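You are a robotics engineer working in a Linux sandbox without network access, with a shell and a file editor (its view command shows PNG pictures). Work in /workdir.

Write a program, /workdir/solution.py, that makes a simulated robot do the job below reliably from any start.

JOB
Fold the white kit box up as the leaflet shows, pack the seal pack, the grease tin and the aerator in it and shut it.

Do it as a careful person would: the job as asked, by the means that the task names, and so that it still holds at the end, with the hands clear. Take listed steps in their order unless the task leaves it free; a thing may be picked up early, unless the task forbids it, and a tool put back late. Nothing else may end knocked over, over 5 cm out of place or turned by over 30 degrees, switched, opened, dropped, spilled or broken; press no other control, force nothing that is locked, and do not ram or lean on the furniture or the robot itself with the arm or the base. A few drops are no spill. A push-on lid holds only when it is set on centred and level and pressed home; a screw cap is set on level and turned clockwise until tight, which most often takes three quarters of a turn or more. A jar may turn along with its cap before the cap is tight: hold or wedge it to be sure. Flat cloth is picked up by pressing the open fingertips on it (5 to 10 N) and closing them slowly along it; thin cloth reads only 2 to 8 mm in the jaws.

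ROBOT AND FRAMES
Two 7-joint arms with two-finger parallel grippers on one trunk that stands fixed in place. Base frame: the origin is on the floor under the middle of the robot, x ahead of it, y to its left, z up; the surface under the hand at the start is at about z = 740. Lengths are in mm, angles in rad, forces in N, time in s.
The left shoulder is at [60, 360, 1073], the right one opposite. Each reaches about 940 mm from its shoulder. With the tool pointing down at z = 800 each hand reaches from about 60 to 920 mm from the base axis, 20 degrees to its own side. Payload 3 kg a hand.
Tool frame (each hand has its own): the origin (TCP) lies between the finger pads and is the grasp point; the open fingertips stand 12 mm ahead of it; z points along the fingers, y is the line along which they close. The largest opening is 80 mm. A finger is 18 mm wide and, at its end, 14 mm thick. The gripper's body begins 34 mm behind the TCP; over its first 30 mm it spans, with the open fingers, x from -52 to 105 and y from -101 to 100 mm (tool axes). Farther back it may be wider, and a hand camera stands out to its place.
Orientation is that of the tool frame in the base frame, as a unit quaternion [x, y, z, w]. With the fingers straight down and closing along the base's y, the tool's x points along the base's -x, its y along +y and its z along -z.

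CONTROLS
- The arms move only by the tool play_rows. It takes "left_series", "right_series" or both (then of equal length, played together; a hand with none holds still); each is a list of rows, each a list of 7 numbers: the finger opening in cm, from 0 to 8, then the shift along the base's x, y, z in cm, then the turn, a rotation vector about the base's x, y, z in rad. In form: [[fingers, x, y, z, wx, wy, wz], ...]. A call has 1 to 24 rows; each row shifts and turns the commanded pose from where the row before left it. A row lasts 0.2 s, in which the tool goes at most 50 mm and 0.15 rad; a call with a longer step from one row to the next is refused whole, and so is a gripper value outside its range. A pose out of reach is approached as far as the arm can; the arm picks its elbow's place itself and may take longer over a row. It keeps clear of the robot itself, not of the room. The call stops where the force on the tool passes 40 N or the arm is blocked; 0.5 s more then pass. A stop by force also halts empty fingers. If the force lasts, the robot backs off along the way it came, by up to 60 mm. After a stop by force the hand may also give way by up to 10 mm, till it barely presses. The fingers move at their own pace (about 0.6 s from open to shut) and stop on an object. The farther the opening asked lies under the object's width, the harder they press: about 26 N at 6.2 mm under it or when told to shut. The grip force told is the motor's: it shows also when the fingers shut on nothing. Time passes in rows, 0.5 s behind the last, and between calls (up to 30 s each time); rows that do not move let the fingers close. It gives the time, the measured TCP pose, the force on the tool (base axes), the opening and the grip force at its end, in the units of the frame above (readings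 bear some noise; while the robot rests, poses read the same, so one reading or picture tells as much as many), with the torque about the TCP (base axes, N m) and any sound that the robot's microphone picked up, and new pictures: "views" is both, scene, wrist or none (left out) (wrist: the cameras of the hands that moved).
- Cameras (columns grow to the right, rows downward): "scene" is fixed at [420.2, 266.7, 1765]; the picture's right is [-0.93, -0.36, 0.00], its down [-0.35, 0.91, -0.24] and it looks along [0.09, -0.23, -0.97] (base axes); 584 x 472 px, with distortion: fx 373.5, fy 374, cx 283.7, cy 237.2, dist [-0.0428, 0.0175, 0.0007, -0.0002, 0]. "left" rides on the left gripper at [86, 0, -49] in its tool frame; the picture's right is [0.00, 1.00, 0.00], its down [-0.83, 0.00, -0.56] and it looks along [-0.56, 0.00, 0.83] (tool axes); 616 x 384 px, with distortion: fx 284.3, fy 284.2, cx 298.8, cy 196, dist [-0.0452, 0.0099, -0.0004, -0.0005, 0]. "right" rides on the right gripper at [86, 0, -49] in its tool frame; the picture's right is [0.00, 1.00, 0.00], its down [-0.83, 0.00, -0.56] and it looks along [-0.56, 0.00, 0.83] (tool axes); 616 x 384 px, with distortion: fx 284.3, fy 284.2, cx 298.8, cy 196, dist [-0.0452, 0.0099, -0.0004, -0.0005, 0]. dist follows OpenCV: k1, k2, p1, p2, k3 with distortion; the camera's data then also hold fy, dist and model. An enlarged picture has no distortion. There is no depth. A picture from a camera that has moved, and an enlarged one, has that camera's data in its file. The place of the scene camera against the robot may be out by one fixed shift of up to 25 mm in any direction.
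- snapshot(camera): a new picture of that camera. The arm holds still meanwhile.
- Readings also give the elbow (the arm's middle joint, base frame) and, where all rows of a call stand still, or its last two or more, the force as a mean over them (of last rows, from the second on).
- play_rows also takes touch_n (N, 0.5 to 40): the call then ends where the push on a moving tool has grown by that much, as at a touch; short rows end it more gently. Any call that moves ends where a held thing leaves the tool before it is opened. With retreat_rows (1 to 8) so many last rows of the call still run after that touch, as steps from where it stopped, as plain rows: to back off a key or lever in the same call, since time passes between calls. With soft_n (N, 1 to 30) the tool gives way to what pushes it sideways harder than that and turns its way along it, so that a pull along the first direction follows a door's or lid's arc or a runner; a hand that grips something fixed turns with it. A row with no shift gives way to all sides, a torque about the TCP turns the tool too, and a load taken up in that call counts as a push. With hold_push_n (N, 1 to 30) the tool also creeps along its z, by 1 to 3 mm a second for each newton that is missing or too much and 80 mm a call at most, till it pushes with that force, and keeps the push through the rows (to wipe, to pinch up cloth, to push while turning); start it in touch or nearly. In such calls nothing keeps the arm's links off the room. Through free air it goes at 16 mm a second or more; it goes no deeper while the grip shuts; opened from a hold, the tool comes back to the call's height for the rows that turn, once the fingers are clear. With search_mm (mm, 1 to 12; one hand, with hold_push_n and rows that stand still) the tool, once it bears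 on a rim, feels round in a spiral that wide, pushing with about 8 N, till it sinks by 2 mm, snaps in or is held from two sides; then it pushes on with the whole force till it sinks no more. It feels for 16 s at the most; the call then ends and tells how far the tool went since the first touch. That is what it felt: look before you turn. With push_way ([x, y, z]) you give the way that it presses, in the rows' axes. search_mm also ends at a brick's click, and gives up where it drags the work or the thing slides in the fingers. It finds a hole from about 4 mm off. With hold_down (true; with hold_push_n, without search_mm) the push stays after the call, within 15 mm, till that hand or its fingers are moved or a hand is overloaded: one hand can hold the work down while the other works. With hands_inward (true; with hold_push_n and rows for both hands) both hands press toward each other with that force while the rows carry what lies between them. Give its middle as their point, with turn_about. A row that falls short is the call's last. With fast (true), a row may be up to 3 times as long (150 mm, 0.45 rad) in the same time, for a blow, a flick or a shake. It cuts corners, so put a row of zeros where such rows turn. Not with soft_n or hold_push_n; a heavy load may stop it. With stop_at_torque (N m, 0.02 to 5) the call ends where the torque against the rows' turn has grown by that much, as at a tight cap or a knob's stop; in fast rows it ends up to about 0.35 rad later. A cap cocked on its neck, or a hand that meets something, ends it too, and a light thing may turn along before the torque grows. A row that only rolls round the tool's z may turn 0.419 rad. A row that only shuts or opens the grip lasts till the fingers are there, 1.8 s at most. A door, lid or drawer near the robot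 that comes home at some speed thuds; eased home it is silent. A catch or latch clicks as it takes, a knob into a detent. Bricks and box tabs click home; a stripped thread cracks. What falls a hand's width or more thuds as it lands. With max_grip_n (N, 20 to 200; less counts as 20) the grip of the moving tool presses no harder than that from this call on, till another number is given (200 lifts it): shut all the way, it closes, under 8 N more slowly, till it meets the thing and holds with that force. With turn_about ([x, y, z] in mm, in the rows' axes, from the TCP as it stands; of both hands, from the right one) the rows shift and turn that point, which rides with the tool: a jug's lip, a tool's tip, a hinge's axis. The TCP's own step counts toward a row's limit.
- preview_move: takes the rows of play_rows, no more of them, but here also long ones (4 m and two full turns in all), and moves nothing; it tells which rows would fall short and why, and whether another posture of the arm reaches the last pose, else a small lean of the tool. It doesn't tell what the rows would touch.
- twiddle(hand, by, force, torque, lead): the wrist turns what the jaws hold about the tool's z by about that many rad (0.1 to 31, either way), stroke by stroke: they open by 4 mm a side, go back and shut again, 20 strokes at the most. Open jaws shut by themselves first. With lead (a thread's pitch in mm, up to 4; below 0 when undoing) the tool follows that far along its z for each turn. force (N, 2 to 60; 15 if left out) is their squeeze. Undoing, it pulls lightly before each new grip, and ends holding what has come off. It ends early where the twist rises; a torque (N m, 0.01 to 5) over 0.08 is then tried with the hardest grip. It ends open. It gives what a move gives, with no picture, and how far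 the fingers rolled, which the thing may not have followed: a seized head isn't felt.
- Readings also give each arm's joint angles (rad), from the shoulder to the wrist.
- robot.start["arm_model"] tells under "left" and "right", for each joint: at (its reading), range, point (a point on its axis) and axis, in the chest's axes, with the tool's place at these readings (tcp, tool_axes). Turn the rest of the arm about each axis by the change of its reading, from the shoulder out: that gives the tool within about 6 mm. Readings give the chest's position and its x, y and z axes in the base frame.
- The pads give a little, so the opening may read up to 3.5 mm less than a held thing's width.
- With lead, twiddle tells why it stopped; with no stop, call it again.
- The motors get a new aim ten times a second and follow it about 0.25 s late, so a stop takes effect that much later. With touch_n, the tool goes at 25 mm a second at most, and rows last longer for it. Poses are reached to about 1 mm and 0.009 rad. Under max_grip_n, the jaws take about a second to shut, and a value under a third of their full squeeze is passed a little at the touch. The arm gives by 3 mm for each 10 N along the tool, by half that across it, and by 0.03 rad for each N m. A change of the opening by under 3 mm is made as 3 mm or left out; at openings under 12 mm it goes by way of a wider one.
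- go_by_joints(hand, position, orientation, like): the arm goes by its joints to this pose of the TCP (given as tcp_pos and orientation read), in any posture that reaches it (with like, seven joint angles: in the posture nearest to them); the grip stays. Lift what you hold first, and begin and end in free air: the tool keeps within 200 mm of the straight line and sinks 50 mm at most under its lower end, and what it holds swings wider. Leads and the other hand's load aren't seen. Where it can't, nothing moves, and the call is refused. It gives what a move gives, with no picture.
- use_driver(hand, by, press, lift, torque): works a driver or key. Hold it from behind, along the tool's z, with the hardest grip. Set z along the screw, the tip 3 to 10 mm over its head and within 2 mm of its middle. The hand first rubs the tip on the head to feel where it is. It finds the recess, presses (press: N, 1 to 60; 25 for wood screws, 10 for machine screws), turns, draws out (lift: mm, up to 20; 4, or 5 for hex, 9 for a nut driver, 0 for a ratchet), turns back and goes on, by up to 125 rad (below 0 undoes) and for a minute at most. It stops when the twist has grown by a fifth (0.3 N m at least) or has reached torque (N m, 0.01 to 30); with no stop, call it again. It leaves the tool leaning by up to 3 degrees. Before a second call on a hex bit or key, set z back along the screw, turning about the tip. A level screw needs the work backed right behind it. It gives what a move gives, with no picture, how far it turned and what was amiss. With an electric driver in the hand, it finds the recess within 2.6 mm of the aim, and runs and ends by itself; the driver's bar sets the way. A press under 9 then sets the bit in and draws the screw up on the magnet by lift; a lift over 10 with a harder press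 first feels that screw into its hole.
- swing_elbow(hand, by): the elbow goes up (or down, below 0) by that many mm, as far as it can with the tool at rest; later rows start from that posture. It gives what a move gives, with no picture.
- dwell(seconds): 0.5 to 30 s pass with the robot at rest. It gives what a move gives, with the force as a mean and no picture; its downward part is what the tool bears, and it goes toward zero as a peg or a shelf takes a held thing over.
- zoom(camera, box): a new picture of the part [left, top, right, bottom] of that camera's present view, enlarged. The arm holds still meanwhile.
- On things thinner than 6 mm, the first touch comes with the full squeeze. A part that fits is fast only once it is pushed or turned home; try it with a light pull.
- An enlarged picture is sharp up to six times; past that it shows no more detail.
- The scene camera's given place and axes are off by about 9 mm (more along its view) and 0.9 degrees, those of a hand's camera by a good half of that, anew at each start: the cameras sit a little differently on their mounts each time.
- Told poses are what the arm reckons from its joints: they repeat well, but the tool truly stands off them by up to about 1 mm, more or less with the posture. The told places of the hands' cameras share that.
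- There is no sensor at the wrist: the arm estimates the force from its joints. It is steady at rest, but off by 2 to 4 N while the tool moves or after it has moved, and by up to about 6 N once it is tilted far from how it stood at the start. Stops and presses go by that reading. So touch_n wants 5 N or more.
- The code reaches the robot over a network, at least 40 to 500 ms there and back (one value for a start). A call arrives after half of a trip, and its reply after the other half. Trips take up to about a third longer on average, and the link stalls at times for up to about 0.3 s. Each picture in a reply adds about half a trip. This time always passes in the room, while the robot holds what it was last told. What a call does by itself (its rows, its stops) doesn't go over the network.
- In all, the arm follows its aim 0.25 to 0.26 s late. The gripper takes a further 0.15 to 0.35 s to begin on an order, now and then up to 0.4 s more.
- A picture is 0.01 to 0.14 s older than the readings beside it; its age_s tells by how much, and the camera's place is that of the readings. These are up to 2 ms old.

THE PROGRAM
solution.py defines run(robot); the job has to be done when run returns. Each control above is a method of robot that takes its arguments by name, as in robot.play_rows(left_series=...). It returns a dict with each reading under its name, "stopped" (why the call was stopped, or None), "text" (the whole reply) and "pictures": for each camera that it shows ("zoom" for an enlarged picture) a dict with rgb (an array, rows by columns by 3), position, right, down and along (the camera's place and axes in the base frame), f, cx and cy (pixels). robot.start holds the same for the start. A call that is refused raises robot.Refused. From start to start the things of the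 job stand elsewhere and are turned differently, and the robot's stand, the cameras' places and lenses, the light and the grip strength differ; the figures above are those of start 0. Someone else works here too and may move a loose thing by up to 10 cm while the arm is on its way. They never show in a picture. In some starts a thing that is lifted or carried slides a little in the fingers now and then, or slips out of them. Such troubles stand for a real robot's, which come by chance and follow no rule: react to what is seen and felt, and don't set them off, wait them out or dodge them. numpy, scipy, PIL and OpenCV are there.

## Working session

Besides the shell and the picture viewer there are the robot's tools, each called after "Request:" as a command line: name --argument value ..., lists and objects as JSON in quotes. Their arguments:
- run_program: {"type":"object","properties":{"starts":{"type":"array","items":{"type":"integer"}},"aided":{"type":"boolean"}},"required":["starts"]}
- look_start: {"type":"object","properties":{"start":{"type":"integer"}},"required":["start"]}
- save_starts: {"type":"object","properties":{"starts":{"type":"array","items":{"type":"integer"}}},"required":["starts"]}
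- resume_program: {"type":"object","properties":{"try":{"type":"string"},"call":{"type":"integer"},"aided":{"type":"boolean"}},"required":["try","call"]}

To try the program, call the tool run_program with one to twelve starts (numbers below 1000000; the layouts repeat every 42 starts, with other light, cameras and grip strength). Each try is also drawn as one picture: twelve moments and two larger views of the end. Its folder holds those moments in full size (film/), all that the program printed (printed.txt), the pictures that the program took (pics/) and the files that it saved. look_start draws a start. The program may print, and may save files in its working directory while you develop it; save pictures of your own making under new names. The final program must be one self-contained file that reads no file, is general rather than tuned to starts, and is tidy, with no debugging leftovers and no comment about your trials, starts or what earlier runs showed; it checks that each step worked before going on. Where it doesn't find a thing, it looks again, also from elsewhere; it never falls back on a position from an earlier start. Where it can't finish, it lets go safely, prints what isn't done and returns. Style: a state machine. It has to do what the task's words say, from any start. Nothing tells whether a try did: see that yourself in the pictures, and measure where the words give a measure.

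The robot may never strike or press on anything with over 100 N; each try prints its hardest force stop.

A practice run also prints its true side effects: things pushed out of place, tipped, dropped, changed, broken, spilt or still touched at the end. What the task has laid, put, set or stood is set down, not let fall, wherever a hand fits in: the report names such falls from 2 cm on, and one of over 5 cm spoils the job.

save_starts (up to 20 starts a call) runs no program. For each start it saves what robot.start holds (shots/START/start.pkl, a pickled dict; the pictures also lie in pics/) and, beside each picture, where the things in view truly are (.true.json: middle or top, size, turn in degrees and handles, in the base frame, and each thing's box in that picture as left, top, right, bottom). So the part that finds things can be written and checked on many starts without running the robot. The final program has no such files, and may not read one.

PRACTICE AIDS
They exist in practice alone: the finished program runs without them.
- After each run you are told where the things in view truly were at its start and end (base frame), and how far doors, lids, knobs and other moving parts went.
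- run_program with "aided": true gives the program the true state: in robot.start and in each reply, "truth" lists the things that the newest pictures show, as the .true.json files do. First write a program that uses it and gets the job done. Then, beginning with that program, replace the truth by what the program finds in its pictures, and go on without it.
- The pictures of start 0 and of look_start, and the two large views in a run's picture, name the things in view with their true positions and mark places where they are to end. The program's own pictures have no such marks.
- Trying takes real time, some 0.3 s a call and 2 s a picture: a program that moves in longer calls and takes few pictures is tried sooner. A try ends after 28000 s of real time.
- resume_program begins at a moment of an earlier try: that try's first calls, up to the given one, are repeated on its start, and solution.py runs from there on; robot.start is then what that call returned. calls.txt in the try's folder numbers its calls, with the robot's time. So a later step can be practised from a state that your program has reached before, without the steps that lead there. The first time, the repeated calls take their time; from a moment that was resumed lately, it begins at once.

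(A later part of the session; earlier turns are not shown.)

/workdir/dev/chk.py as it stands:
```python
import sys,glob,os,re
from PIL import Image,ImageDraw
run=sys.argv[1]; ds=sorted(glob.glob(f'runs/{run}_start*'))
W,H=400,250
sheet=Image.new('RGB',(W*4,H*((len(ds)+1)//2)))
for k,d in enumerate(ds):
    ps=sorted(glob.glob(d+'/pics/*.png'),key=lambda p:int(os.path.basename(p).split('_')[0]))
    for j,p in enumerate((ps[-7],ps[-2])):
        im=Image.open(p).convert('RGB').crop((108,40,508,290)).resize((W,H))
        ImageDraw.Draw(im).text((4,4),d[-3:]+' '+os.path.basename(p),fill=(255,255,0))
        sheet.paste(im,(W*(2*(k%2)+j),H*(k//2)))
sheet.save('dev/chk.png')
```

View /workdir/dev/chk.png

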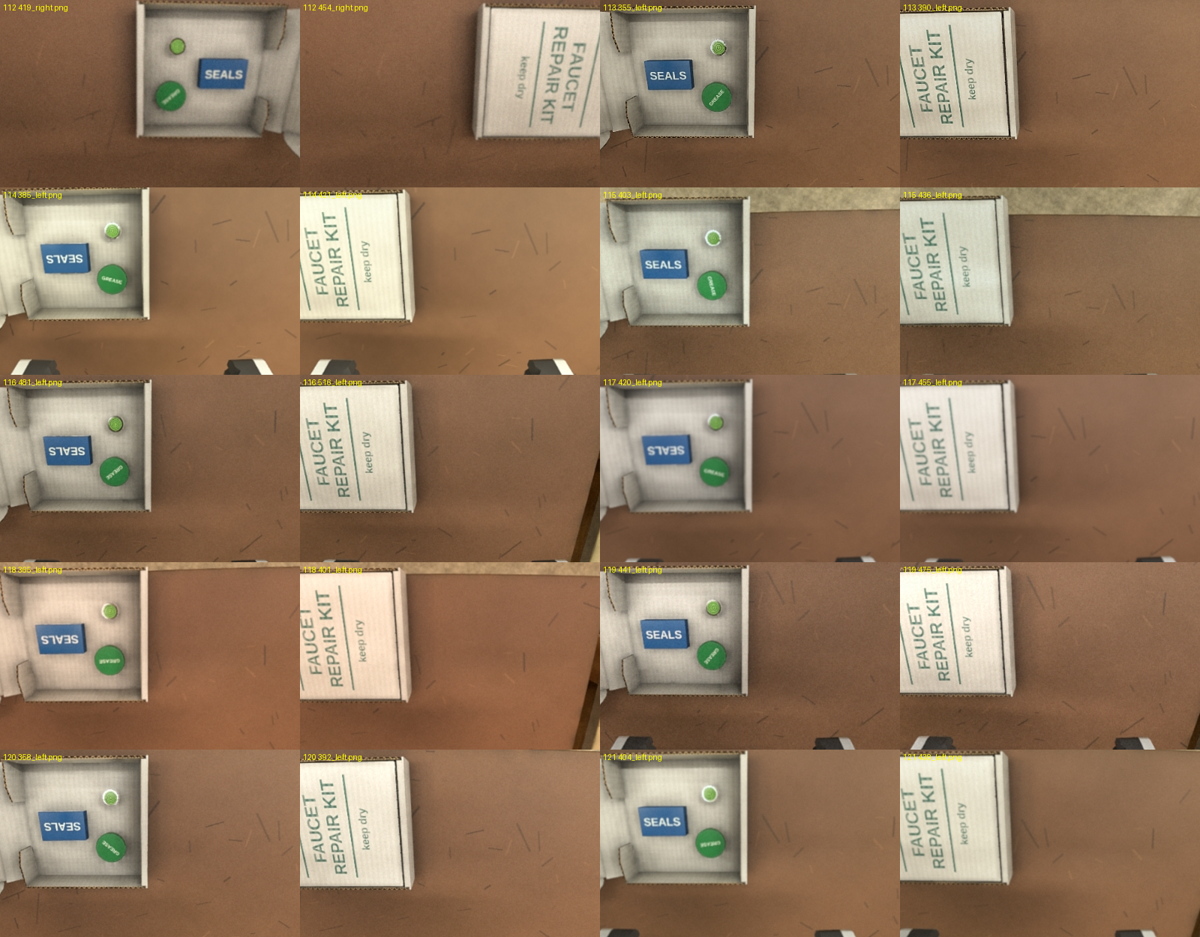

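Request:
run_program --starts '[122,123,124,125,126,127,128,129,130,131]'

```text
start 122: the program ran to its end; ended at 812 s after 418 calls; force stops 0; side effects: none; picture: runs/100_start122/film.png
truly, at the start (base frame, mm): white kit box middle [544.0, -67.0, 741.0], turned 177.0 degrees; seal pack middle [475.0, 228.0, 750.0], turned 103.0 degrees; white kit box inside top [544.0, -68.0, 743.0], turned 177.0 degrees; grease tin middle [623.0, 166.0, 750.0], turned -14.0 degrees; aerator middle [526.0, -536.0, 749.0], turned 97.0 degrees; white kit box lid middle [531.0, -303.0, 741.0], turned to 0.0 degrees (shut 90.0, open 0.0); white kit box left lid wing middle [636.0, -312.0, 741.0], turned to 0.0 degrees (shut 90.0, open 0.0); white kit box lid flap middle [525.0, -413.0, 741.0], turned to 0.0 degrees (shut 90.0, open 0.0); white kit box back wall middle [537.0, -187.0, 741.0], turned to -0.0 degrees (shut 90.0, open 0.0); white kit box right lid wing middle [425.0, -300.0, 741.0], turned to 0.0 degrees (shut 90.0, open 0.0); white kit box inner wall middle [554.0, 108.0, 741.0], turned to 0.0 degrees (shut 90.0, open 0.0); white kit box left back ear middle [653.0, -193.0, 741.0], turned to 0.0 degrees (shut 90.0, open 0.0); white kit box wall top middle [553.0, 81.0, 741.0], turned to -0.0 degrees (shut 90.0, open 0.0); white kit box right back ear middle [422.0, -180.0, 741.0], turned to 0.0 degrees (shut 90.0, open 0.0); white kit box front wall middle [551.0, 54.0, 741.0], turned to -0.0 degrees (shut 90.0, open 0.0); white kit box right front ear middle [436.0, 62.0, 741.0], turned to -0.0 degrees (shut 90.0, open 0.0)
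truly, at the end (base frame, mm): white kit box inside top [520.0, 93.0, 743.0], turned -178.0 degrees; white kit box wall top middle [517.0, 188.0, 790.0], turned to 86.2 degrees (shut 90.0, open 0.0); white kit box front wall middle [516.0, 191.0, 766.0], turned to 89.4 degrees (shut 90.0, open 0.0); white kit box lid flap middle [517.0, 181.0, 767.0], turned to 89.2 degrees (shut 90.0, open 0.0); white kit box inner wall middle [517.0, 184.0, 766.0], turned to 92.9 degrees (shut 90.0, open 0.0); white kit box lid middle [520.0, 89.0, 788.0], turned to 91.0 degrees (shut 90.0, open 0.0); white kit box left lid wing middle [607.0, 95.0, 769.0], turned to 87.7 degrees (shut 90.0, open 0.0); white kit box left side middle [611.0, 97.0, 766.0], turned to 89.2 degrees (shut 90.0, open 0.0); white kit box back wall middle [523.0, -2.0, 766.0], turned to 89.8 degrees (shut 90.0, open 0.0); white kit box right lid wing middle [432.0, 89.0, 769.0], turned to 87.8 degrees (shut 90.0, open 0.0); white kit box right side middle [428.0, 91.0, 766.0], turned to 89.9 degrees (shut 90.0, open 0.0); leaflet middle [837.0, 13.0, 873.0], turned -100.0 degrees
truly, parts that move: white kit box lid turns from 90 (shut) to 0 (open) degrees: 0 at the start, -1.6 to 91 on the way, 91 at the end; white kit box left lid wing turns from 90 (shut) to 0 (open) degrees: 0 at the start, -0.3 to 102.9 on the way, 87.7 at the end; white kit box lid flap turns from 90 (shut) to 0 (open) degrees: 0 at the start, -15.5 to 109 on the way, 89.2 at the end; white kit box back wall turns from 90 (shut) to 0 (open) degrees: -0 at the start, -3.2 to 90.5 on the way, 89.8 at the end; white kit box right lid wing turns from 90 (shut) to 0 (open) degrees: 0 at the start, 0 to 104.3 on the way, 87.8 at the end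; white kit box inner wall turns from 90 (shut) to 0 (open) degrees: 0 at the start, 0 to 100.4 on the way, 92.9 at the end; white kit box left back ear turns from 90 (shut) to 0 (open) degrees: 0 at the start, -13.5 to 135.2 on the way, 89.7 at the end; white kit box wall top turns from 90 (shut) to 0 (open) degrees: -0 at the start, -0 to 97.8 on the way, 86.2 at the end
The box is folded, packed and shut.

start 123: the program ran to its end; ended at 873 s after 378 calls; force stops 0; side effects: none; picture: runs/100_start123/film.png
truly, at the start (base frame, mm): white kit box middle [712.0, 199.0, 741.0], turned 163.0 degrees; seal pack middle [554.0, 367.0, 750.0], turned -171.0 degrees; white kit box inside top [712.0, 197.0, 743.0], turned 163.0 degrees; grease tin middle [599.0, 484.0, 750.0], turned -53.0 degrees; aerator middle [541.0, -171.0, 749.0], turned 24.0 degrees; white kit box lid middle [642.0, -27.0, 741.0], turned to 0.0 degrees (shut 90.0, open 0.0); white kit box right lid wing middle [540.0, 1.0, 741.0], turned to 0.0 degrees (shut 90.0, open 0.0); white kit box lid flap middle [610.0, -133.0, 741.0], turned to 0.0 degrees (shut 90.0, open 0.0); white kit box back wall middle [677.0, 83.0, 741.0], turned to -0.0 degrees (shut 90.0, open 0.0); white kit box left lid wing middle [743.0, -61.0, 741.0], turned to 0.0 degrees (shut 90.0, open 0.0); white kit box right back ear middle [567.0, 118.0, 741.0], turned to 0.0 degrees (shut 90.0, open 0.0); white kit box left back ear middle [787.0, 50.0, 741.0], turned to 0.0 degrees (shut 90.0, open 0.0); white kit box right front ear middle [638.0, 350.0, 741.0], turned to -0.0 degrees (shut 90.0, open 0.0); white kit box right side middle [602.0, 233.0, 741.0], turned to 0.0 degrees (shut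 90.0, open 0.0); white kit box left side middle [823.0, 165.0, 741.0], turned to 0.0 degrees (shut 90.0, open 0.0); leaflet middle [994.0, -56.0, 873.0], turned -106.0 degrees
truly, at the end (base frame, mm): white kit box inside top [591.0, 89.0, 743.0], turned -180.0 degrees; white kit box wall top middle [591.0, 184.0, 790.0], turned to 85.4 degrees (shut 90.0, open 0.0); white kit box front wall middle [591.0, 188.0, 766.0], turned to 89.4 degrees (shut 90.0, open 0.0); white kit box inner wall middle [591.0, 180.0, 766.0], turned to 93.8 degrees (shut 90.0, open 0.0); white kit box lid flap middle [591.0, 177.0, 767.0], turned to 87.9 degrees (shut 90.0, open 0.0); white kit box lid middle [591.0, 85.0, 788.0], turned to 92.1 degrees (shut 90.0, open 0.0); white kit box left lid wing middle [679.0, 88.0, 769.0], turned to 87.7 degrees (shut 90.0, open 0.0); white kit box left side middle [683.0, 91.0, 766.0], turned to 89.3 degrees (shut 90.0, open 0.0); white kit box back wall middle [591.0, -6.0, 766.0], turned to 88.8 degrees (shut 90.0, open 0.0); white kit box right lid wing middle [503.0, 87.0, 769.0], turned to 87.8 degrees (shut 90.0, open 0.0); white kit box right side middle [499.0, 90.0, 766.0], turned to 89.9 degrees (shut 90.0, open 0.0); leaflet middle [994.0, -56.0, 873.0], turned -106.0 degrees
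truly, parts that move: white kit box lid turns from 90 (shut) to 0 (open) degrees: 0 at the start, -1.7 to 92.1 on the way, 92.1 at the end; white kit box right lid wing turns from 90 (shut) to 0 (open) degrees: 0 at the start, -0.1 to 105.5 on the way, 87.8 at the end; white kit box lid flap turns from 90 (shut) to 0 (open) degrees: 0 at the start, -15.8 to 107.2 on the way, 87.9 at the end; white kit box back wall turns from 90 (shut) to 0 (open) degrees: -0 at the start, -2.9 to 90.5 on the way, 88.8 at the end; white kit box left lid wing turns from 90 (shut) to 0 (open) degrees: 0 at the start, 0 to 103.2 on the way, 87.7 at the end; white kit box right back ear turns from 90 (shut) to 0 (open) degrees: 0 at the start, -22.3 to 135.3 on the way, 89.5 at the end; white kit box left back ear turns from 90 (shut) to 0 (open) degrees: 0 at the start, -10.5 to 135.6 on the way, 89.5 at the end; white kit box right front ear turns from 90 (shut) to 0 (open) degrees: -0 at the start, -21.9 to 134.5 on the way, 89.6 at the end
The box is folded, packed and shut.

start 124: the program ran to its end; ended at 747 s after 382 calls; force stops 0; side effects: none; picture: runs/100_start124/film.png
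truly, at the start (base frame, mm): white kit box middle [582.0, 147.0, 741.0], turned -177.0 degrees; seal pack middle [786.0, 392.0, 750.0], turned 121.0 degrees; white kit box inside top [582.0, 145.0, 743.0], turned -177.0 degrees; grease tin middle [563.0, 403.0, 750.0], turned -131.0 degrees; aerator middle [579.0, -304.0, 749.0], turned 81.0 degrees; white kit box right lid wing middle [488.0, -98.0, 741.0], turned to 0.0 degrees (shut 90.0, open 0.0); white kit box lid middle [593.0, -89.0, 741.0], turned to 0.0 degrees (shut 90.0, open 0.0); white kit box lid flap middle [599.0, -200.0, 741.0], turned to 0.0 degrees (shut 90.0, open 0.0); white kit box right back ear middle [472.0, 21.0, 741.0], turned to 0.0 degrees (shut 90.0, open 0.0); white kit box back wall middle [588.0, 26.0, 741.0], turned to -0.0 degrees (shut 90.0, open 0.0); white kit box left lid wing middle [699.0, -87.0, 741.0], turned to 0.0 degrees (shut 90.0, open 0.0); white kit box inner wall middle [573.0, 322.0, 741.0], turned to 0.0 degrees (shut 90.0, open 0.0); white kit box right front ear middle [460.0, 263.0, 741.0], turned to -0.0 degrees (shut 90.0, open 0.0); white kit box wall top middle [574.0, 295.0, 741.0], turned to -0.0 degrees (shut 90.0, open 0.0); white kit box front wall middle [576.0, 267.0, 741.0], turned to -0.0 degrees (shut 90.0, open 0.0); white kit box left back ear middle [703.0, 32.0, 741.0], turned to 0.0 degrees (shut 90.0, open 0.0)
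truly, at the end (base frame, mm): white kit box middle [516.0, 85.0, 741.0], turned -179.0 degrees; white kit box inside top [516.0, 84.0, 743.0], turned -179.0 degrees; white kit box wall top middle [514.0, 179.0, 790.0], turned to 85.2 degrees (shut 90.0, open 0.0); white kit box lid flap middle [514.0, 172.0, 769.0], turned to 89.5 degrees (shut 90.0, open 0.0); white kit box front wall middle [514.0, 182.0, 766.0], turned to 89.4 degrees (shut 90.0, open 0.0); white kit box inner wall middle [514.0, 175.0, 766.0], turned to 94.0 degrees (shut 90.0, open 0.0); white kit box lid middle [516.0, 80.0, 789.0], turned to 90.7 degrees (shut 90.0, open 0.0); white kit box left lid wing middle [603.0, 84.0, 770.0], turned to 87.7 degrees (shut 90.0, open 0.0); white kit box left side middle [607.0, 86.0, 766.0], turned to 89.2 degrees (shut 90.0, open 0.0); white kit box back wall middle [517.0, -11.0, 766.0], turned to 89.7 degrees (shut 90.0, open 0.0); white kit box right lid wing middle [428.0, 82.0, 770.0], turned to 87.8 degrees (shut 90.0, open 0.0); white kit box right side middle [424.0, 84.0, 766.0], turned to 89.9 degrees (shut 90.0, open 0.0); leaflet middle [892.0, 35.0, 873.0], turned -97.0 degrees
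truly, parts that move: white kit box right lid wing turns from 90 (shut) to 0 (open) degrees: 0 at the start, -0.3 to 104.6 on the way, 87.8 at the end; white kit box lid turns from 90 (shut) to 0 (open) degrees: 0 at the start, -1.6 to 90.7 on the way, 90.7 at the end; white kit box lid flap turns from 90 (shut) to 0 (open) degrees: 0 at the start, -16.2 to 107.2 on the way, 89.5 at the end; white kit box right back ear turns from 90 (shut) to 0 (open) degrees: 0 at the start, -17.5 to 135.5 on the way, 89.6 at the end; white kit box back wall turns from 90 (shut) to 0 (open) degrees: -0 at the start, -2.8 to 90.5 on the way, 89.7 at the end; white kit box left lid wing turns from 90 (shut) to 0 (open) degrees: 0 at the start, 0 to 103.4 on the way, 87.7 at the end; white kit box inner wall turns from 90 (shut) to 0 (open) degrees: 0 at the start, 0 to 109.7 on the way, 94 at the end; white kit box right front ear turns from 90 (shut) to 0 (open) degrees: -0 at the start, -17.1 to 134.5 on the way, 89.6 at the end
The box is folded, packed and shut.

start 125: the program ran to its end; ended at 814 s after 451 calls; force stops 1, the hardest at 40 N; side effects: none; picture: runs/100_start125/film.png
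truly, at the start (base frame, mm): white kit box middle [541.0, -53.0, 741.0], turned -158.0 degrees; seal pack middle [555.0, 242.0, 750.0], turned -57.0 degrees; white kit box inside top [542.0, -55.0, 743.0], turned -158.0 degrees; grease tin middle [539.0, 396.0, 750.0], turned 163.0 degrees; aerator middle [463.0, -385.0, 749.0], turned 102.0 degrees; white kit box right back ear middle [478.0, -207.0, 741.0], turned to 0.0 degrees (shut 90.0, open 0.0); white kit box right side middle [434.0, -96.0, 741.0], turned to 0.0 degrees (shut 90.0, open 0.0); white kit box back wall middle [586.0, -165.0, 741.0], turned to -0.0 degrees (shut 90.0, open 0.0); white kit box right lid wing middle [532.0, -315.0, 741.0], turned to 0.0 degrees (shut 90.0, open 0.0); white kit box lid middle [629.0, -272.0, 741.0], turned to 0.0 degrees (shut 90.0, open 0.0); white kit box right front ear middle [388.0, 18.0, 741.0], turned to -0.0 degrees (shut 90.0, open 0.0); white kit box left back ear middle [693.0, -122.0, 741.0], turned to 0.0 degrees (shut 90.0, open 0.0); white kit box front wall middle [496.0, 59.0, 741.0], turned to -0.0 degrees (shut 90.0, open 0.0); white kit box left side middle [648.0, -10.0, 741.0], turned to 0.0 degrees (shut 90.0, open 0.0); white kit box inner wall middle [476.0, 110.0, 741.0], turned to 0.0 degrees (shut 90.0, open 0.0); white kit box wall top middle [486.0, 85.0, 741.0], turned to -0.0 degrees (shut 90.0, open 0.0)
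truly, at the end (base frame, mm): white kit box inside top [560.0, 95.0, 743.0], turned -178.0 degrees; white kit box wall top middle [556.0, 190.0, 790.0], turned to 84.1 degrees (shut 90.0, open 0.0); white kit box lid flap middle [557.0, 182.0, 768.0], turned to 87.0 degrees (shut 90.0, open 0.0); white kit box front wall middle [556.0, 194.0, 766.0], turned to 89.4 degrees (shut 90.0, open 0.0); white kit box inner wall middle [556.0, 187.0, 767.0], turned to 95.0 degrees (shut 90.0, open 0.0); white kit box lid middle [560.0, 90.0, 789.0], turned to 92.8 degrees (shut 90.0, open 0.0); white kit box left lid wing middle [648.0, 97.0, 770.0], turned to 87.7 degrees (shut 90.0, open 0.0); white kit box left side middle [652.0, 101.0, 766.0], turned to 89.2 degrees (shut 90.0, open 0.0); white kit box back wall middle [564.0, -1.0, 766.0], turned to 87.7 degrees (shut 90.0, open 0.0); white kit box right lid wing middle [473.0, 89.0, 770.0], turned to 87.8 degrees (shut 90.0, open 0.0); white kit box right side middle [469.0, 93.0, 766.0], turned to 90.0 degrees (shut 90.0, open 0.0); leaflet middle [952.0, -117.0, 873.0], turned -84.0 degrees
truly, parts that move: white kit box right back ear turns from 90 (shut) to 0 (open) degrees: 0 at the start, -20.7 to 134.5 on the way, 89.4 at the end; white kit box right side turns from 90 (shut) to 0 (open) degrees: 0 at the start, 0 to 145.1 on the way, 90 at the end; white kit box back wall turns from 90 (shut) to 0 (open) degrees: -0 at the start, -2.9 to 90.5 on the way, 87.7 at the end; white kit box right lid wing turns from 90 (shut) to 0 (open) degrees: 0 at the start, -0.2 to 108.3 on the way, 87.8 at the end; white kit box lid turns from 90 (shut) to 0 (open) degrees: 0 at the start, -1.6 to 92.8 on the way, 92.8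 at the end; white kit box right front ear turns from 90 (shut) to 0 (open) degrees: -0 at the start, -20.3 to 134.8 on the way, 89.6 at the end; white kit box left back ear turns from 90 (shut) to 0 (open) degrees: 0 at the start, -11 to 134.8 on the way, 89.4 at the end; white kit box front wall turns from 90 (shut) to 0 (open) degrees: -0 at the start, -0 to 91.2 on the way, 89.4 at the end
sides: stopped in row 5 (left hand): the force on the tool passed its limit at 40 N (the readings are from after the stop); the commanded pose is now the measured one
pack: stopped in row 12 (left hand): the held thing left the tool; the commanded pose is now the measured one
The box is folded, packed and shut.

start 126: the program ran to its end; ended at 857 s after 387 calls; force stops 0; side effects: none; picture: runs/100_start126/film.png
truly, at the start (base frame, mm): white kit box middle [692.0, -15.0, 741.0], turned 173.0 degrees; seal pack middle [565.0, 465.0, 750.0], turned 175.0 degrees; white kit box inside top [692.0, -17.0, 743.0], turned 173.0 degrees; grease tin middle [727.0, 253.0, 750.0], turned 86.0 degrees; aerator middle [536.0, -171.0, 749.0], turned -81.0 degrees; white kit box right lid wing middle [557.0, -239.0, 741.0], turned to 0.0 degrees (shut 90.0, open 0.0); white kit box right back ear middle [562.0, -120.0, 741.0], turned to 0.0 degrees (shut 90.0, open 0.0); white kit box lid middle [662.0, -249.0, 741.0], turned to 0.0 degrees (shut 90.0, open 0.0); white kit box back wall middle [677.0, -135.0, 741.0], turned to -0.0 degrees (shut 90.0, open 0.0); white kit box lid flap middle [648.0, -360.0, 741.0], turned to 0.0 degrees (shut 90.0, open 0.0); white kit box right side middle [578.0, 0.0, 741.0], turned to 0.0 degrees (shut 90.0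, open 0.0); white kit box left lid wing middle [767.0, -266.0, 741.0], turned to 0.0 degrees (shut 90.0, open 0.0); white kit box right front ear middle [593.0, 121.0, 741.0], turned to -0.0 degrees (shut 90.0, open 0.0); white kit box left back ear middle [792.0, -149.0, 741.0], turned to 0.0 degrees (shut 90.0, open 0.0); white kit box inner wall middle [714.0, 159.0, 741.0], turned to 0.0 degrees (shut 90.0, open 0.0); white kit box wall top middle [711.0, 132.0, 741.0], turned to -0.0 degrees (shut 90.0, open 0.0)
truly, at the end (base frame, mm): white kit box inside top [593.0, 96.0, 743.0], turned -179.0 degrees; white kit box wall top middle [591.0, 191.0, 790.0], turned to 85.0 degrees (shut 90.0, open 0.0); white kit box front wall middle [591.0, 194.0, 766.0], turned to 89.4 degrees (shut 90.0, open 0.0); white kit box lid flap middle [591.0, 183.0, 767.0], turned to 88.2 degrees (shut 90.0, open 0.0); white kit box inner wall middle [591.0, 187.0, 766.0], turned to 94.1 degrees (shut 90.0, open 0.0); white kit box lid middle [593.0, 91.0, 788.0], turned to 91.8 degrees (shut 90.0, open 0.0); white kit box left lid wing middle [681.0, 96.0, 769.0], turned to 87.7 degrees (shut 90.0, open 0.0); white kit box left side middle [685.0, 99.0, 766.0], turned to 89.2 degrees (shut 90.0, open 0.0); white kit box back wall middle [596.0, 0.0, 766.0], turned to 89.0 degrees (shut 90.0, open 0.0); white kit box right lid wing middle [506.0, 92.0, 769.0], turned to 87.8 degrees (shut 90.0, open 0.0); white kit box right side middle [502.0, 95.0, 766.0], turned to 89.9 degrees (shut 90.0, open 0.0)
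truly, parts that move: white kit box right lid wing turns from 90 (shut) to 0 (open) degrees: 0 at the start, 0 to 104.7 on the way, 87.8 at the end; white kit box right back ear turns from 90 (shut) to 0 (open) degrees: 0 at the start, -20.7 to 135 on the way, 89.5 at the end; white kit box lid turns from 90 (shut) to 0 (open) degrees: 0 at the start, -1.6 to 91.8 on the way, 91.8 at the end; white kit box back wall turns from 90 (shut) to 0 (open) degrees: -0 at the start, -2.9 to 90.5 on the way, 89 at the end; white kit box lid flap turns from 90 (shut) to 0 (open) degrees: 0 at the start, -16.3 to 107.6 on the way, 88.2 at the end; white kit box right side turns from 90 (shut) to 0 (open) degrees: 0 at the start, 0 to 145 on the way, 89.9 at the end; white kit box left lid wing turns from 90 (shut) to 0 (open) degrees: 0 at the start, 0 to 102.8 on the way, 87.7 at the end; white kit box right front ear turns from 90 (shut) to 0 (open) degrees: -0 at the start, -20.3 to 134.7 on the way, 89.6 at the end
The box is folded, packed and shut.

start 127: the program ran to its end; ended at 872 s after 391 calls; force stops 0; side effects: none; picture: runs/100_start127/film.png
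truly, at the start (base frame, mm): white kit box middle [628.0, -46.0, 741.0], turned 161.0 degrees; seal pack middle [649.0, 268.0, 750.0], turned 162.0 degrees; white kit box inside top [627.0, -48.0, 743.0], turned 161.0 degrees; grease tin middle [483.0, 308.0, 750.0], turned -130.0 degrees; aerator middle [782.0, -411.0, 749.0], turned -110.0 degrees; white kit box left back ear middle [698.0, -197.0, 741.0], turned to 0.0 degrees (shut 90.0, open 0.0); white kit box back wall middle [589.0, -160.0, 741.0], turned to -0.0 degrees (shut 90.0, open 0.0); white kit box left lid wing middle [651.0, -307.0, 741.0], turned to 0.0 degrees (shut 90.0, open 0.0); white kit box lid middle [552.0, -270.0, 741.0], turned to 0.0 degrees (shut 90.0, open 0.0); white kit box left side middle [737.0, -83.0, 741.0], turned to 0.0 degrees (shut 90.0, open 0.0); white kit box right front ear middle [557.0, 107.0, 741.0], turned to -0.0 degrees (shut 90.0, open 0.0); white kit box right back ear middle [480.0, -123.0, 741.0], turned to 0.0 degrees (shut 90.0, open 0.0); white kit box right lid wing middle [451.0, -239.0, 741.0], turned to 0.0 degrees (shut 90.0, open 0.0); white kit box lid flap middle [516.0, -375.0, 741.0], turned to 0.0 degrees (shut 90.0, open 0.0); white kit box right side middle [518.0, -9.0, 741.0], turned to 0.0 degrees (shut 90.0, open 0.0); white kit box inner wall middle [684.0, 120.0, 741.0], turned to 0.0 degrees (shut 90.0, open 0.0)
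truly, at the end (base frame, mm): white kit box inside top [552.0, 93.0, 743.0], turned -179.0 degrees; white kit box wall top middle [549.0, 188.0, 790.0], turned to 86.0 degrees (shut 90.0, open 0.0); white kit box lid flap middle [549.0, 181.0, 768.0], turned to 89.6 degrees (shut 90.0, open 0.0); white kit box front wall middle [549.0, 191.0, 766.0], turned to 89.4 degrees (shut 90.0, open 0.0); white kit box inner wall middle [549.0, 184.0, 766.0], turned to 93.1 degrees (shut 90.0, open 0.0); white kit box lid middle [552.0, 89.0, 789.0], turned to 90.6 degrees (shut 90.0, open 0.0); white kit box left lid wing middle [639.0, 95.0, 770.0], turned to 87.7 degrees (shut 90.0, open 0.0); white kit box left side middle [643.0, 97.0, 766.0], turned to 89.2 degrees (shut 90.0, open 0.0); white kit box back wall middle [554.0, -2.0, 766.0], turned to 89.9 degrees (shut 90.0, open 0.0); white kit box right lid wing middle [464.0, 90.0, 770.0], turned to 87.8 degrees (shut 90.0, open 0.0); white kit box right side middle [460.0, 92.0, 766.0], turned to 89.9 degrees (shut 90.0, open 0.0)
truly, parts that move: white kit box left back ear turns from 90 (shut) to 0 (open) degrees: 0 at the start, -11.1 to 135.7 on the way, 89.6 at the end; white kit box back wall turns from 90 (shut) to 0 (open) degrees: -0 at the start, -2.9 to 90.5 on the way, 89.9 at the end; white kit box left lid wing turns from 90 (shut) to 0 (open) degrees: 0 at the start, 0 to 103.5 on the way, 87.7 at the end; white kit box lid turns from 90 (shut) to 0 (open) degrees: 0 at the start, -1.7 to 90.6 on the way, 90.6 at the end; white kit box left side turns from 90 (shut) to 0 (open) degrees: 0 at the start, 0 to 141.2 on the way, 89.2 at the end; white kit box right front ear turns from 90 (shut) to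 0 (open) degrees: -0 at the start, -11.8 to 134.7 on the way, 89.6 at the end; white kit box right back ear turns from 90 (shut) to 0 (open) degrees: 0 at the start, -12.1 to 134.5 on the way, 89.6 at the end; white kit box right lid wing turns from 90 (shut) to 0 (open) degrees: 0 at the start, -0.3 to 106 on the way, 87.8 at the end
The box is folded, packed and shut.

start 128: the program ran to its end; ended at 810 s after 350 calls; force stops 0; side effects: none; picture: runs/100_start128/film.png
truly, at the start (base frame, mm): white kit box middle [688.0, -112.0, 741.0], turned -172.0 degrees; seal pack middle [556.0, 269.0, 750.0], turned -109.0 degrees; white kit box inside top [688.0, -113.0, 743.0], turned -172.0 degrees; grease tin middle [643.0, 286.0, 750.0], turned -149.0 degrees; aerator middle [558.0, -421.0, 749.0], turned -3.0 degrees; white kit box inner wall middle [665.0, 62.0, 741.0], turned to 0.0 degrees (shut 90.0, open 0.0); white kit box right lid wing middle [615.0, -363.0, 741.0], turned to 0.0 degrees (shut 90.0, open 0.0); white kit box wall top middle [668.0, 35.0, 741.0], turned to -0.0 degrees (shut 90.0, open 0.0); white kit box right back ear middle [590.0, -246.0, 741.0], turned to 0.0 degrees (shut 90.0, open 0.0); white kit box lid middle [719.0, -346.0, 741.0], turned to 0.0 degrees (shut 90.0, open 0.0); white kit box back wall middle [704.0, -231.0, 741.0], turned to -0.0 degrees (shut 90.0, open 0.0); white kit box front wall middle [672.0, 8.0, 741.0], turned to -0.0 degrees (shut 90.0, open 0.0); white kit box right front ear middle [557.0, -6.0, 741.0], turned to -0.0 degrees (shut 90.0, open 0.0); white kit box lid flap middle [734.0, -456.0, 741.0], turned to 0.0 degrees (shut 90.0, open 0.0); white kit box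 left front ear middle [786.0, 25.0, 741.0], turned to -0.0 degrees (shut 90.0, open 0.0); white kit box right side middle [573.0, -127.0, 741.0], turned to 0.0 degrees (shut 90.0, open 0.0)
truly, at the end (base frame, mm): white kit box inside top [567.0, 99.0, 743.0], turned -180.0 degrees; white kit box wall top middle [566.0, 194.0, 790.0], turned to 86.1 degrees (shut 90.0, open 0.0); white kit box lid flap middle [566.0, 187.0, 769.0], turned to 88.2 degrees (shut 90.0, open 0.0); white kit box front wall middle [566.0, 198.0, 766.0], turned to 89.4 degrees (shut 90.0, open 0.0); white kit box inner wall middle [566.0, 191.0, 766.0], turned to 93.0 degrees (shut 90.0, open 0.0); white kit box lid middle [567.0, 95.0, 789.0], turned to 91.7 degrees (shut 90.0, open 0.0); white kit box left lid wing middle [655.0, 99.0, 770.0], turned to 87.7 degrees (shut 90.0, open 0.0); white kit box left side middle [659.0, 102.0, 766.0], turned to 89.2 degrees (shut 90.0, open 0.0); white kit box back wall middle [568.0, 4.0, 766.0], turned to 88.7 degrees (shut 90.0, open 0.0); white kit box right lid wing middle [479.0, 97.0, 770.0], turned to 87.8 degrees (shut 90.0, open 0.0); white kit box right side middle [475.0, 100.0, 766.0], turned to 89.9 degrees (shut 90.0, open 0.0); white kit box right back ear middle [503.0, 7.0, 765.0], turned to 89.5 degrees (shut 90.0, open 0.0)
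truly, parts that move: white kit box inner wall turns from 90 (shut) to 0 (open) degrees: 0 at the start, 0 to 109.3 on the way, 93 at the end; white kit box right lid wing turns from 90 (shut) to 0 (open) degrees: 0 at the start, 0 to 103.3 on the way, 87.8 at the end; white kit box wall top turns from 90 (shut) to 0 (open) degrees: -0 at the start, -0 to 97.4 on the way, 86.1 at the end; white kit box right back ear turns from 90 (shut) to 0 (open) degrees: 0 at the start, -13.4 to 135.3 on the way, 89.5 at the end; white kit box lid turns from 90 (shut) to 0 (open) degrees: 0 at the start, -1.6 to 91.7 on the way, 91.7 at the end; white kit box back wall turns from 90 (shut) to 0 (open) degrees: -0 at the start, -2.9 to 90.5 on the way, 88.7 at the end; white kit box front wall turns from 90 (shut) to 0 (open) degrees: -0 at the start, -0 to 91.2 on the way, 89.4 at the end; white kit box right front ear turns from 90 (shut) to 0 (open) degrees: -0 at the start, -13.1 to 134.7 on the way, 89.6 at the end
The box is folded, packed and shut.

start 129: the program ran to its end; ended at 879 s after 408 calls; force stops 0; side effects: none; picture: runs/100_start129/film.png
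truly, at the start (base frame, mm): white kit box middle [600.0, 180.0, 741.0], turned 150.0 degrees; seal pack middle [776.0, 542.0, 750.0], turned 45.0 degrees; white kit box inside top [599.0, 179.0, 743.0], turned 150.0 degrees; grease tin middle [661.0, 403.0, 750.0], turned -61.0 degrees; aerator middle [564.0, -254.0, 749.0], turned 22.0 degrees; white kit box lid middle [481.0, -24.0, 741.0], turned to 0.0 degrees (shut 90.0, open 0.0); white kit box lid flap middle [426.0, -120.0, 741.0], turned to 0.0 degrees (shut 90.0, open 0.0); white kit box right front ear middle [561.0, 344.0, 741.0], turned to -0.0 degrees (shut 90.0, open 0.0); white kit box left lid wing middle [571.0, -80.0, 741.0], turned to 0.0 degrees (shut 90.0, open 0.0); white kit box right lid wing middle [388.0, 26.0, 741.0], turned to 0.0 degrees (shut 90.0, open 0.0); white kit box back wall middle [539.0, 76.0, 741.0], turned to -0.0 degrees (shut 90.0, open 0.0); white kit box right side middle [500.0, 238.0, 741.0], turned to 0.0 degrees (shut 90.0, open 0.0); white kit box left back ear middle [639.0, 18.0, 741.0], turned to 0.0 degrees (shut 90.0, open 0.0); white kit box right back ear middle [440.0, 134.0, 741.0], turned to 0.0 degrees (shut 90.0, open 0.0); white kit box wall top middle [674.0, 309.0, 741.0], turned to -0.0 degrees (shut 90.0, open 0.0); white kit box inner wall middle [688.0, 332.0, 741.0], turned to 0.0 degrees (shut 90.0, open 0.0)
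truly, at the end (base frame, mm): white kit box inside top [556.0, 93.0, 743.0], turned -180.0 degrees; white kit box wall top middle [556.0, 188.0, 790.0], turned to 87.1 degrees (shut 90.0, open 0.0); white kit box lid flap middle [556.0, 181.0, 768.0], turned to 89.5 degrees (shut 90.0, open 0.0); white kit box front wall middle [556.0, 192.0, 766.0], turned to 89.4 degrees (shut 90.0, open 0.0); white kit box inner wall middle [556.0, 185.0, 766.0], turned to 92.0 degrees (shut 90.0, open 0.0); white kit box lid middle [556.0, 90.0, 789.0], turned to 90.7 degrees (shut 90.0, open 0.0); white kit box left lid wing middle [644.0, 93.0, 770.0], turned to 87.7 degrees (shut 90.0, open 0.0); white kit box left side middle [648.0, 95.0, 766.0], turned to 89.2 degrees (shut 90.0, open 0.0); white kit box back wall middle [557.0, -2.0, 766.0], turned to 89.9 degrees (shut 90.0, open 0.0); white kit box right lid wing middle [468.0, 92.0, 770.0], turned to 87.8 degrees (shut 90.0, open 0.0); white kit box right side middle [465.0, 94.0, 766.0], turned to 89.9 degrees (shut 90.0, open 0.0)
truly, parts that move: white kit box lid turns from 90 (shut) to 0 (open) degrees: 0 at the start, -1.6 to 90.7 on the way, 90.7 at the end; white kit box lid flap turns from 90 (shut) to 0 (open) degrees: 0 at the start, -15.1 to 108.3 on the way, 89.5 at the end; white kit box right front ear turns from 90 (shut) to 0 (open) degrees: -0 at the start, -21.8 to 133.9 on the way, 89.6 at the end; white kit box left lid wing turns from 90 (shut) to 0 (open) degrees: 0 at the start, 0 to 102.5 on the way, 87.7 at the end; white kit box right lid wing turns from 90 (shut) to 0 (open) degrees: 0 at the start, 0 to 106.6 on the way, 87.8 at the end; white kit box back wall turns from 90 (shut)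 to 0 (open) degrees: -0 at the start, -3.2 to 90.5 on the way, 89.9 at the end; white kit box right side turns from 90 (shut) to 0 (open) degrees: 0 at the start, 0 to 145.6 on the way, 89.9 at the end; white kit box left back ear turns from 90 (shut) to 0 (open) degrees: 0 at the start, -8 to 136.4 on the way, 89.6 at the end
The box is folded, packed and shut.

start 130: the program ran to its end; ended at 878 s after 412 calls; force stops 2, the hardest at 40 N; side effects: none; picture: runs/100_start130/film.png
truly, at the start (base frame, mm): white kit box middle [517.0, 80.0, 741.0], turned -156.0 degrees; seal pack middle [665.0, 531.0, 750.0], turned -169.0 degrees; white kit box inside top [517.0, 79.0, 743.0], turned -156.0 degrees; grease tin middle [414.0, 509.0, 750.0], turned 169.0 degrees; aerator middle [401.0, -197.0, 749.0], turned -155.0 degrees; white kit box inner wall middle [446.0, 240.0, 741.0], turned to 0.0 degrees (shut 90.0, open 0.0); white kit box wall top middle [457.0, 216.0, 741.0], turned to -0.0 degrees (shut 90.0, open 0.0); white kit box front wall middle [468.0, 191.0, 741.0], turned to -0.0 degrees (shut 90.0, open 0.0); white kit box left front ear middle [573.0, 239.0, 741.0], turned to -0.0 degrees (shut 90.0, open 0.0); white kit box left back ear middle [671.0, 17.0, 741.0], turned to 0.0 degrees (shut 90.0, open 0.0); white kit box back wall middle [565.0, -30.0, 741.0], turned to -0.0 degrees (shut 90.0, open 0.0); white kit box right front ear middle [361.0, 145.0, 741.0], turned to -0.0 degrees (shut 90.0, open 0.0); white kit box left side middle [622.0, 127.0, 741.0], turned to 0.0 degrees (shut 90.0, open 0.0); white kit box left lid wing middle [710.0, -96.0, 741.0], turned to 0.0 degrees (shut 90.0, open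 0.0); white kit box lid middle [612.0, -136.0, 741.0], turned to 0.0 degrees (shut 90.0, open 0.0); leaflet middle [901.0, 142.0, 873.0], turned -84.0 degrees
truly, at the end (base frame, mm): white kit box inside top [549.0, 91.0, 743.0], turned -177.0 degrees; white kit box wall top middle [544.0, 186.0, 790.0], turned to 86.3 degrees (shut 90.0, open 0.0); white kit box front wall middle [543.0, 189.0, 766.0], turned to 89.4 degrees (shut 90.0, open 0.0); white kit box lid flap middle [544.0, 179.0, 768.0], turned to 88.8 degrees (shut 90.0, open 0.0); white kit box inner wall middle [544.0, 182.0, 766.0], turned to 92.9 degrees (shut 90.0, open 0.0); white kit box lid middle [549.0, 87.0, 789.0], turned to 91.3 degrees (shut 90.0, open 0.0); white kit box left lid wing middle [637.0, 95.0, 770.0], turned to 87.7 degrees (shut 90.0, open 0.0); white kit box left side middle [641.0, 98.0, 766.0], turned to 89.2 degrees (shut 90.0, open 0.0); white kit box back wall middle [555.0, -4.0, 766.0], turned to 89.3 degrees (shut 90.0, open 0.0); white kit box right lid wing middle [462.0, 85.0, 770.0], turned to 87.8 degrees (shut 90.0, open 0.0); white kit box right side middle [458.0, 87.0, 766.0], turned to 89.9 degrees (shut 90.0, open 0.0); leaflet middle [901.0, 142.0, 873.0], turned -84.0 degrees
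truly, parts that move: white kit box inner wall turns from 90 (shut) to 0 (open) degrees: 0 at the start, 0 to 108.8 on the way, 92.9 at the end; white kit box wall top turns from 90 (shut) to 0 (open) degrees: -0 at the start, -0 to 97.3 on the way, 86.3 at the end; white kit box front wall turns from 90 (shut) to 0 (open) degrees: -0 at the start, -0 to 91.2 on the way, 89.4 at the end; white kit box left front ear turns from 90 (shut) to 0 (open) degrees: -0 at the start, -6.2 to 134.7 on the way, 89.6 at the end; white kit box left back ear turns from 90 (shut) to 0 (open) degrees: 0 at the start, -6.4 to 135.6 on the way, 89.7 at the end; white kit box back wall turns from 90 (shut) to 0 (open) degrees: -0 at the start, -3.1 to 90.5 on the way, 89.3 at the end; white kit box right front ear turns from 90 (shut) to 0 (open) degrees: -0 at the start, -21.1 to 134.4 on the way, 89.6 at the end; white kit box left side turns from 90 (shut) to 0 (open) degrees: 0 at the start, 0 to 138.7 on the way, 89.2 at the end
pack: the aerator was not where it had been
The box is folded, packed and shut.

start 131: the program ran to its end; ended at 732 s after 375 calls; force stops 0; side effects: none; picture: runs/100_start131/film.png
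truly, at the start (base frame, mm): white kit box middle [707.0, 248.0, 741.0], turned 156.0 degrees; seal pack middle [592.0, 488.0, 750.0], turned 100.0 degrees; white kit box inside top [706.0, 247.0, 743.0], turned 156.0 degrees; grease tin middle [681.0, 508.0, 750.0], turned -30.0 degrees; aerator middle [820.0, -91.0, 749.0], turned 62.0 degrees; white kit box lid flap middle [564.0, -68.0, 741.0], turned to 0.0 degrees (shut 90.0, open 0.0); white kit box right lid wing middle [512.0, 74.0, 741.0], turned to 0.0 degrees (shut 90.0, open 0.0); white kit box lid middle [609.0, 33.0, 741.0], turned to 0.0 degrees (shut 90.0, open 0.0); white kit box left lid wing middle [704.0, -13.0, 741.0], turned to 0.0 degrees (shut 90.0, open 0.0); white kit box back wall middle [657.0, 138.0, 741.0], turned to -0.0 degrees (shut 90.0, open 0.0); white kit box right back ear middle [552.0, 186.0, 741.0], turned to 0.0 degrees (shut 90.0, open 0.0); white kit box right side middle [601.0, 296.0, 741.0], turned to 0.0 degrees (shut 90.0, open 0.0); white kit box left back ear middle [762.0, 91.0, 741.0], turned to 0.0 degrees (shut 90.0, open 0.0); white kit box right front ear middle [652.0, 407.0, 741.0], turned to -0.0 degrees (shut 90.0, open 0.0)
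truly, at the end (base frame, mm): white kit box inside top [625.0, 84.0, 743.0], turned -180.0 degrees; white kit box wall top middle [625.0, 180.0, 790.0], turned to 85.2 degrees (shut 90.0, open 0.0); white kit box lid flap middle [625.0, 172.0, 768.0], turned to 89.5 degrees (shut 90.0, open 0.0); white kit box front wall middle [625.0, 183.0, 766.0], turned to 89.4 degrees (shut 90.0, open 0.0); white kit box inner wall middle [625.0, 176.0, 766.0], turned to 93.9 degrees (shut 90.0, open 0.0); white kit box lid middle [625.0, 81.0, 789.0], turned to 90.7 degrees (shut 90.0, open 0.0); white kit box left lid wing middle [713.0, 84.0, 770.0], turned to 87.7 degrees (shut 90.0, open 0.0); white kit box left side middle [717.0, 86.0, 766.0], turned to 89.2 degrees (shut 90.0, open 0.0); white kit box back wall middle [626.0, -11.0, 766.0], turned to 89.8 degrees (shut 90.0, open 0.0); white kit box right lid wing middle [538.0, 83.0, 770.0], turned to 87.8 degrees (shut 90.0, open 0.0); white kit box right side middle [534.0, 85.0, 766.0], turned to 89.9 degrees (shut 90.0, open 0.0); leaflet middle [1057.0, 230.0, 873.0], turned -74.0 degrees
truly, parts that move: white kit box lid flap turns from 90 (shut) to 0 (open) degrees: 0 at the start, -16.3 to 102 on the way, 89.5 at the end; white kit box right lid wing turns from 90 (shut) to 0 (open) degrees: 0 at the start, 0 to 103.1 on the way, 87.8 at the end; white kit box lid turns from 90 (shut) to 0 (open) degrees: 0 at the start, -1.6 to 90.7 on the way, 90.7 at the end; white kit box left lid wing turns from 90 (shut) to 0 (open) degrees: 0 at the start, 0 to 102 on the way, 87.7 at the end; white kit box back wall turns from 90 (shut) to 0 (open) degrees: -0 at the start, -2.9 to 90.4 on the way, 89.8 at the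 end; white kit box right back ear turns from 90 (shut) to 0 (open) degrees: 0 at the start, -22 to 135.2 on the way, 89.6 at the end; white kit box right side turns from 90 (shut) to 0 (open) degrees: 0 at the start, 0 to 145.5 on the way, 89.9 at the end; white kit box left back ear turns from 90 (shut) to 0 (open) degrees: 0 at the start, -7.8 to 135.1 on the way, 89.6 at the end
The box is folded, packed and shut.
```

```bash
cd /workdir; cmp solution.py /tmp/final_v1.py && echo same; python3 dev/chk.py 100; python3 -c "
from PIL import Image
im=Image.open('dev/chk.png'); im.resize((im.width*3//4,im.height*3//4)).save('dev/chk.png')"
```

```text
same
```

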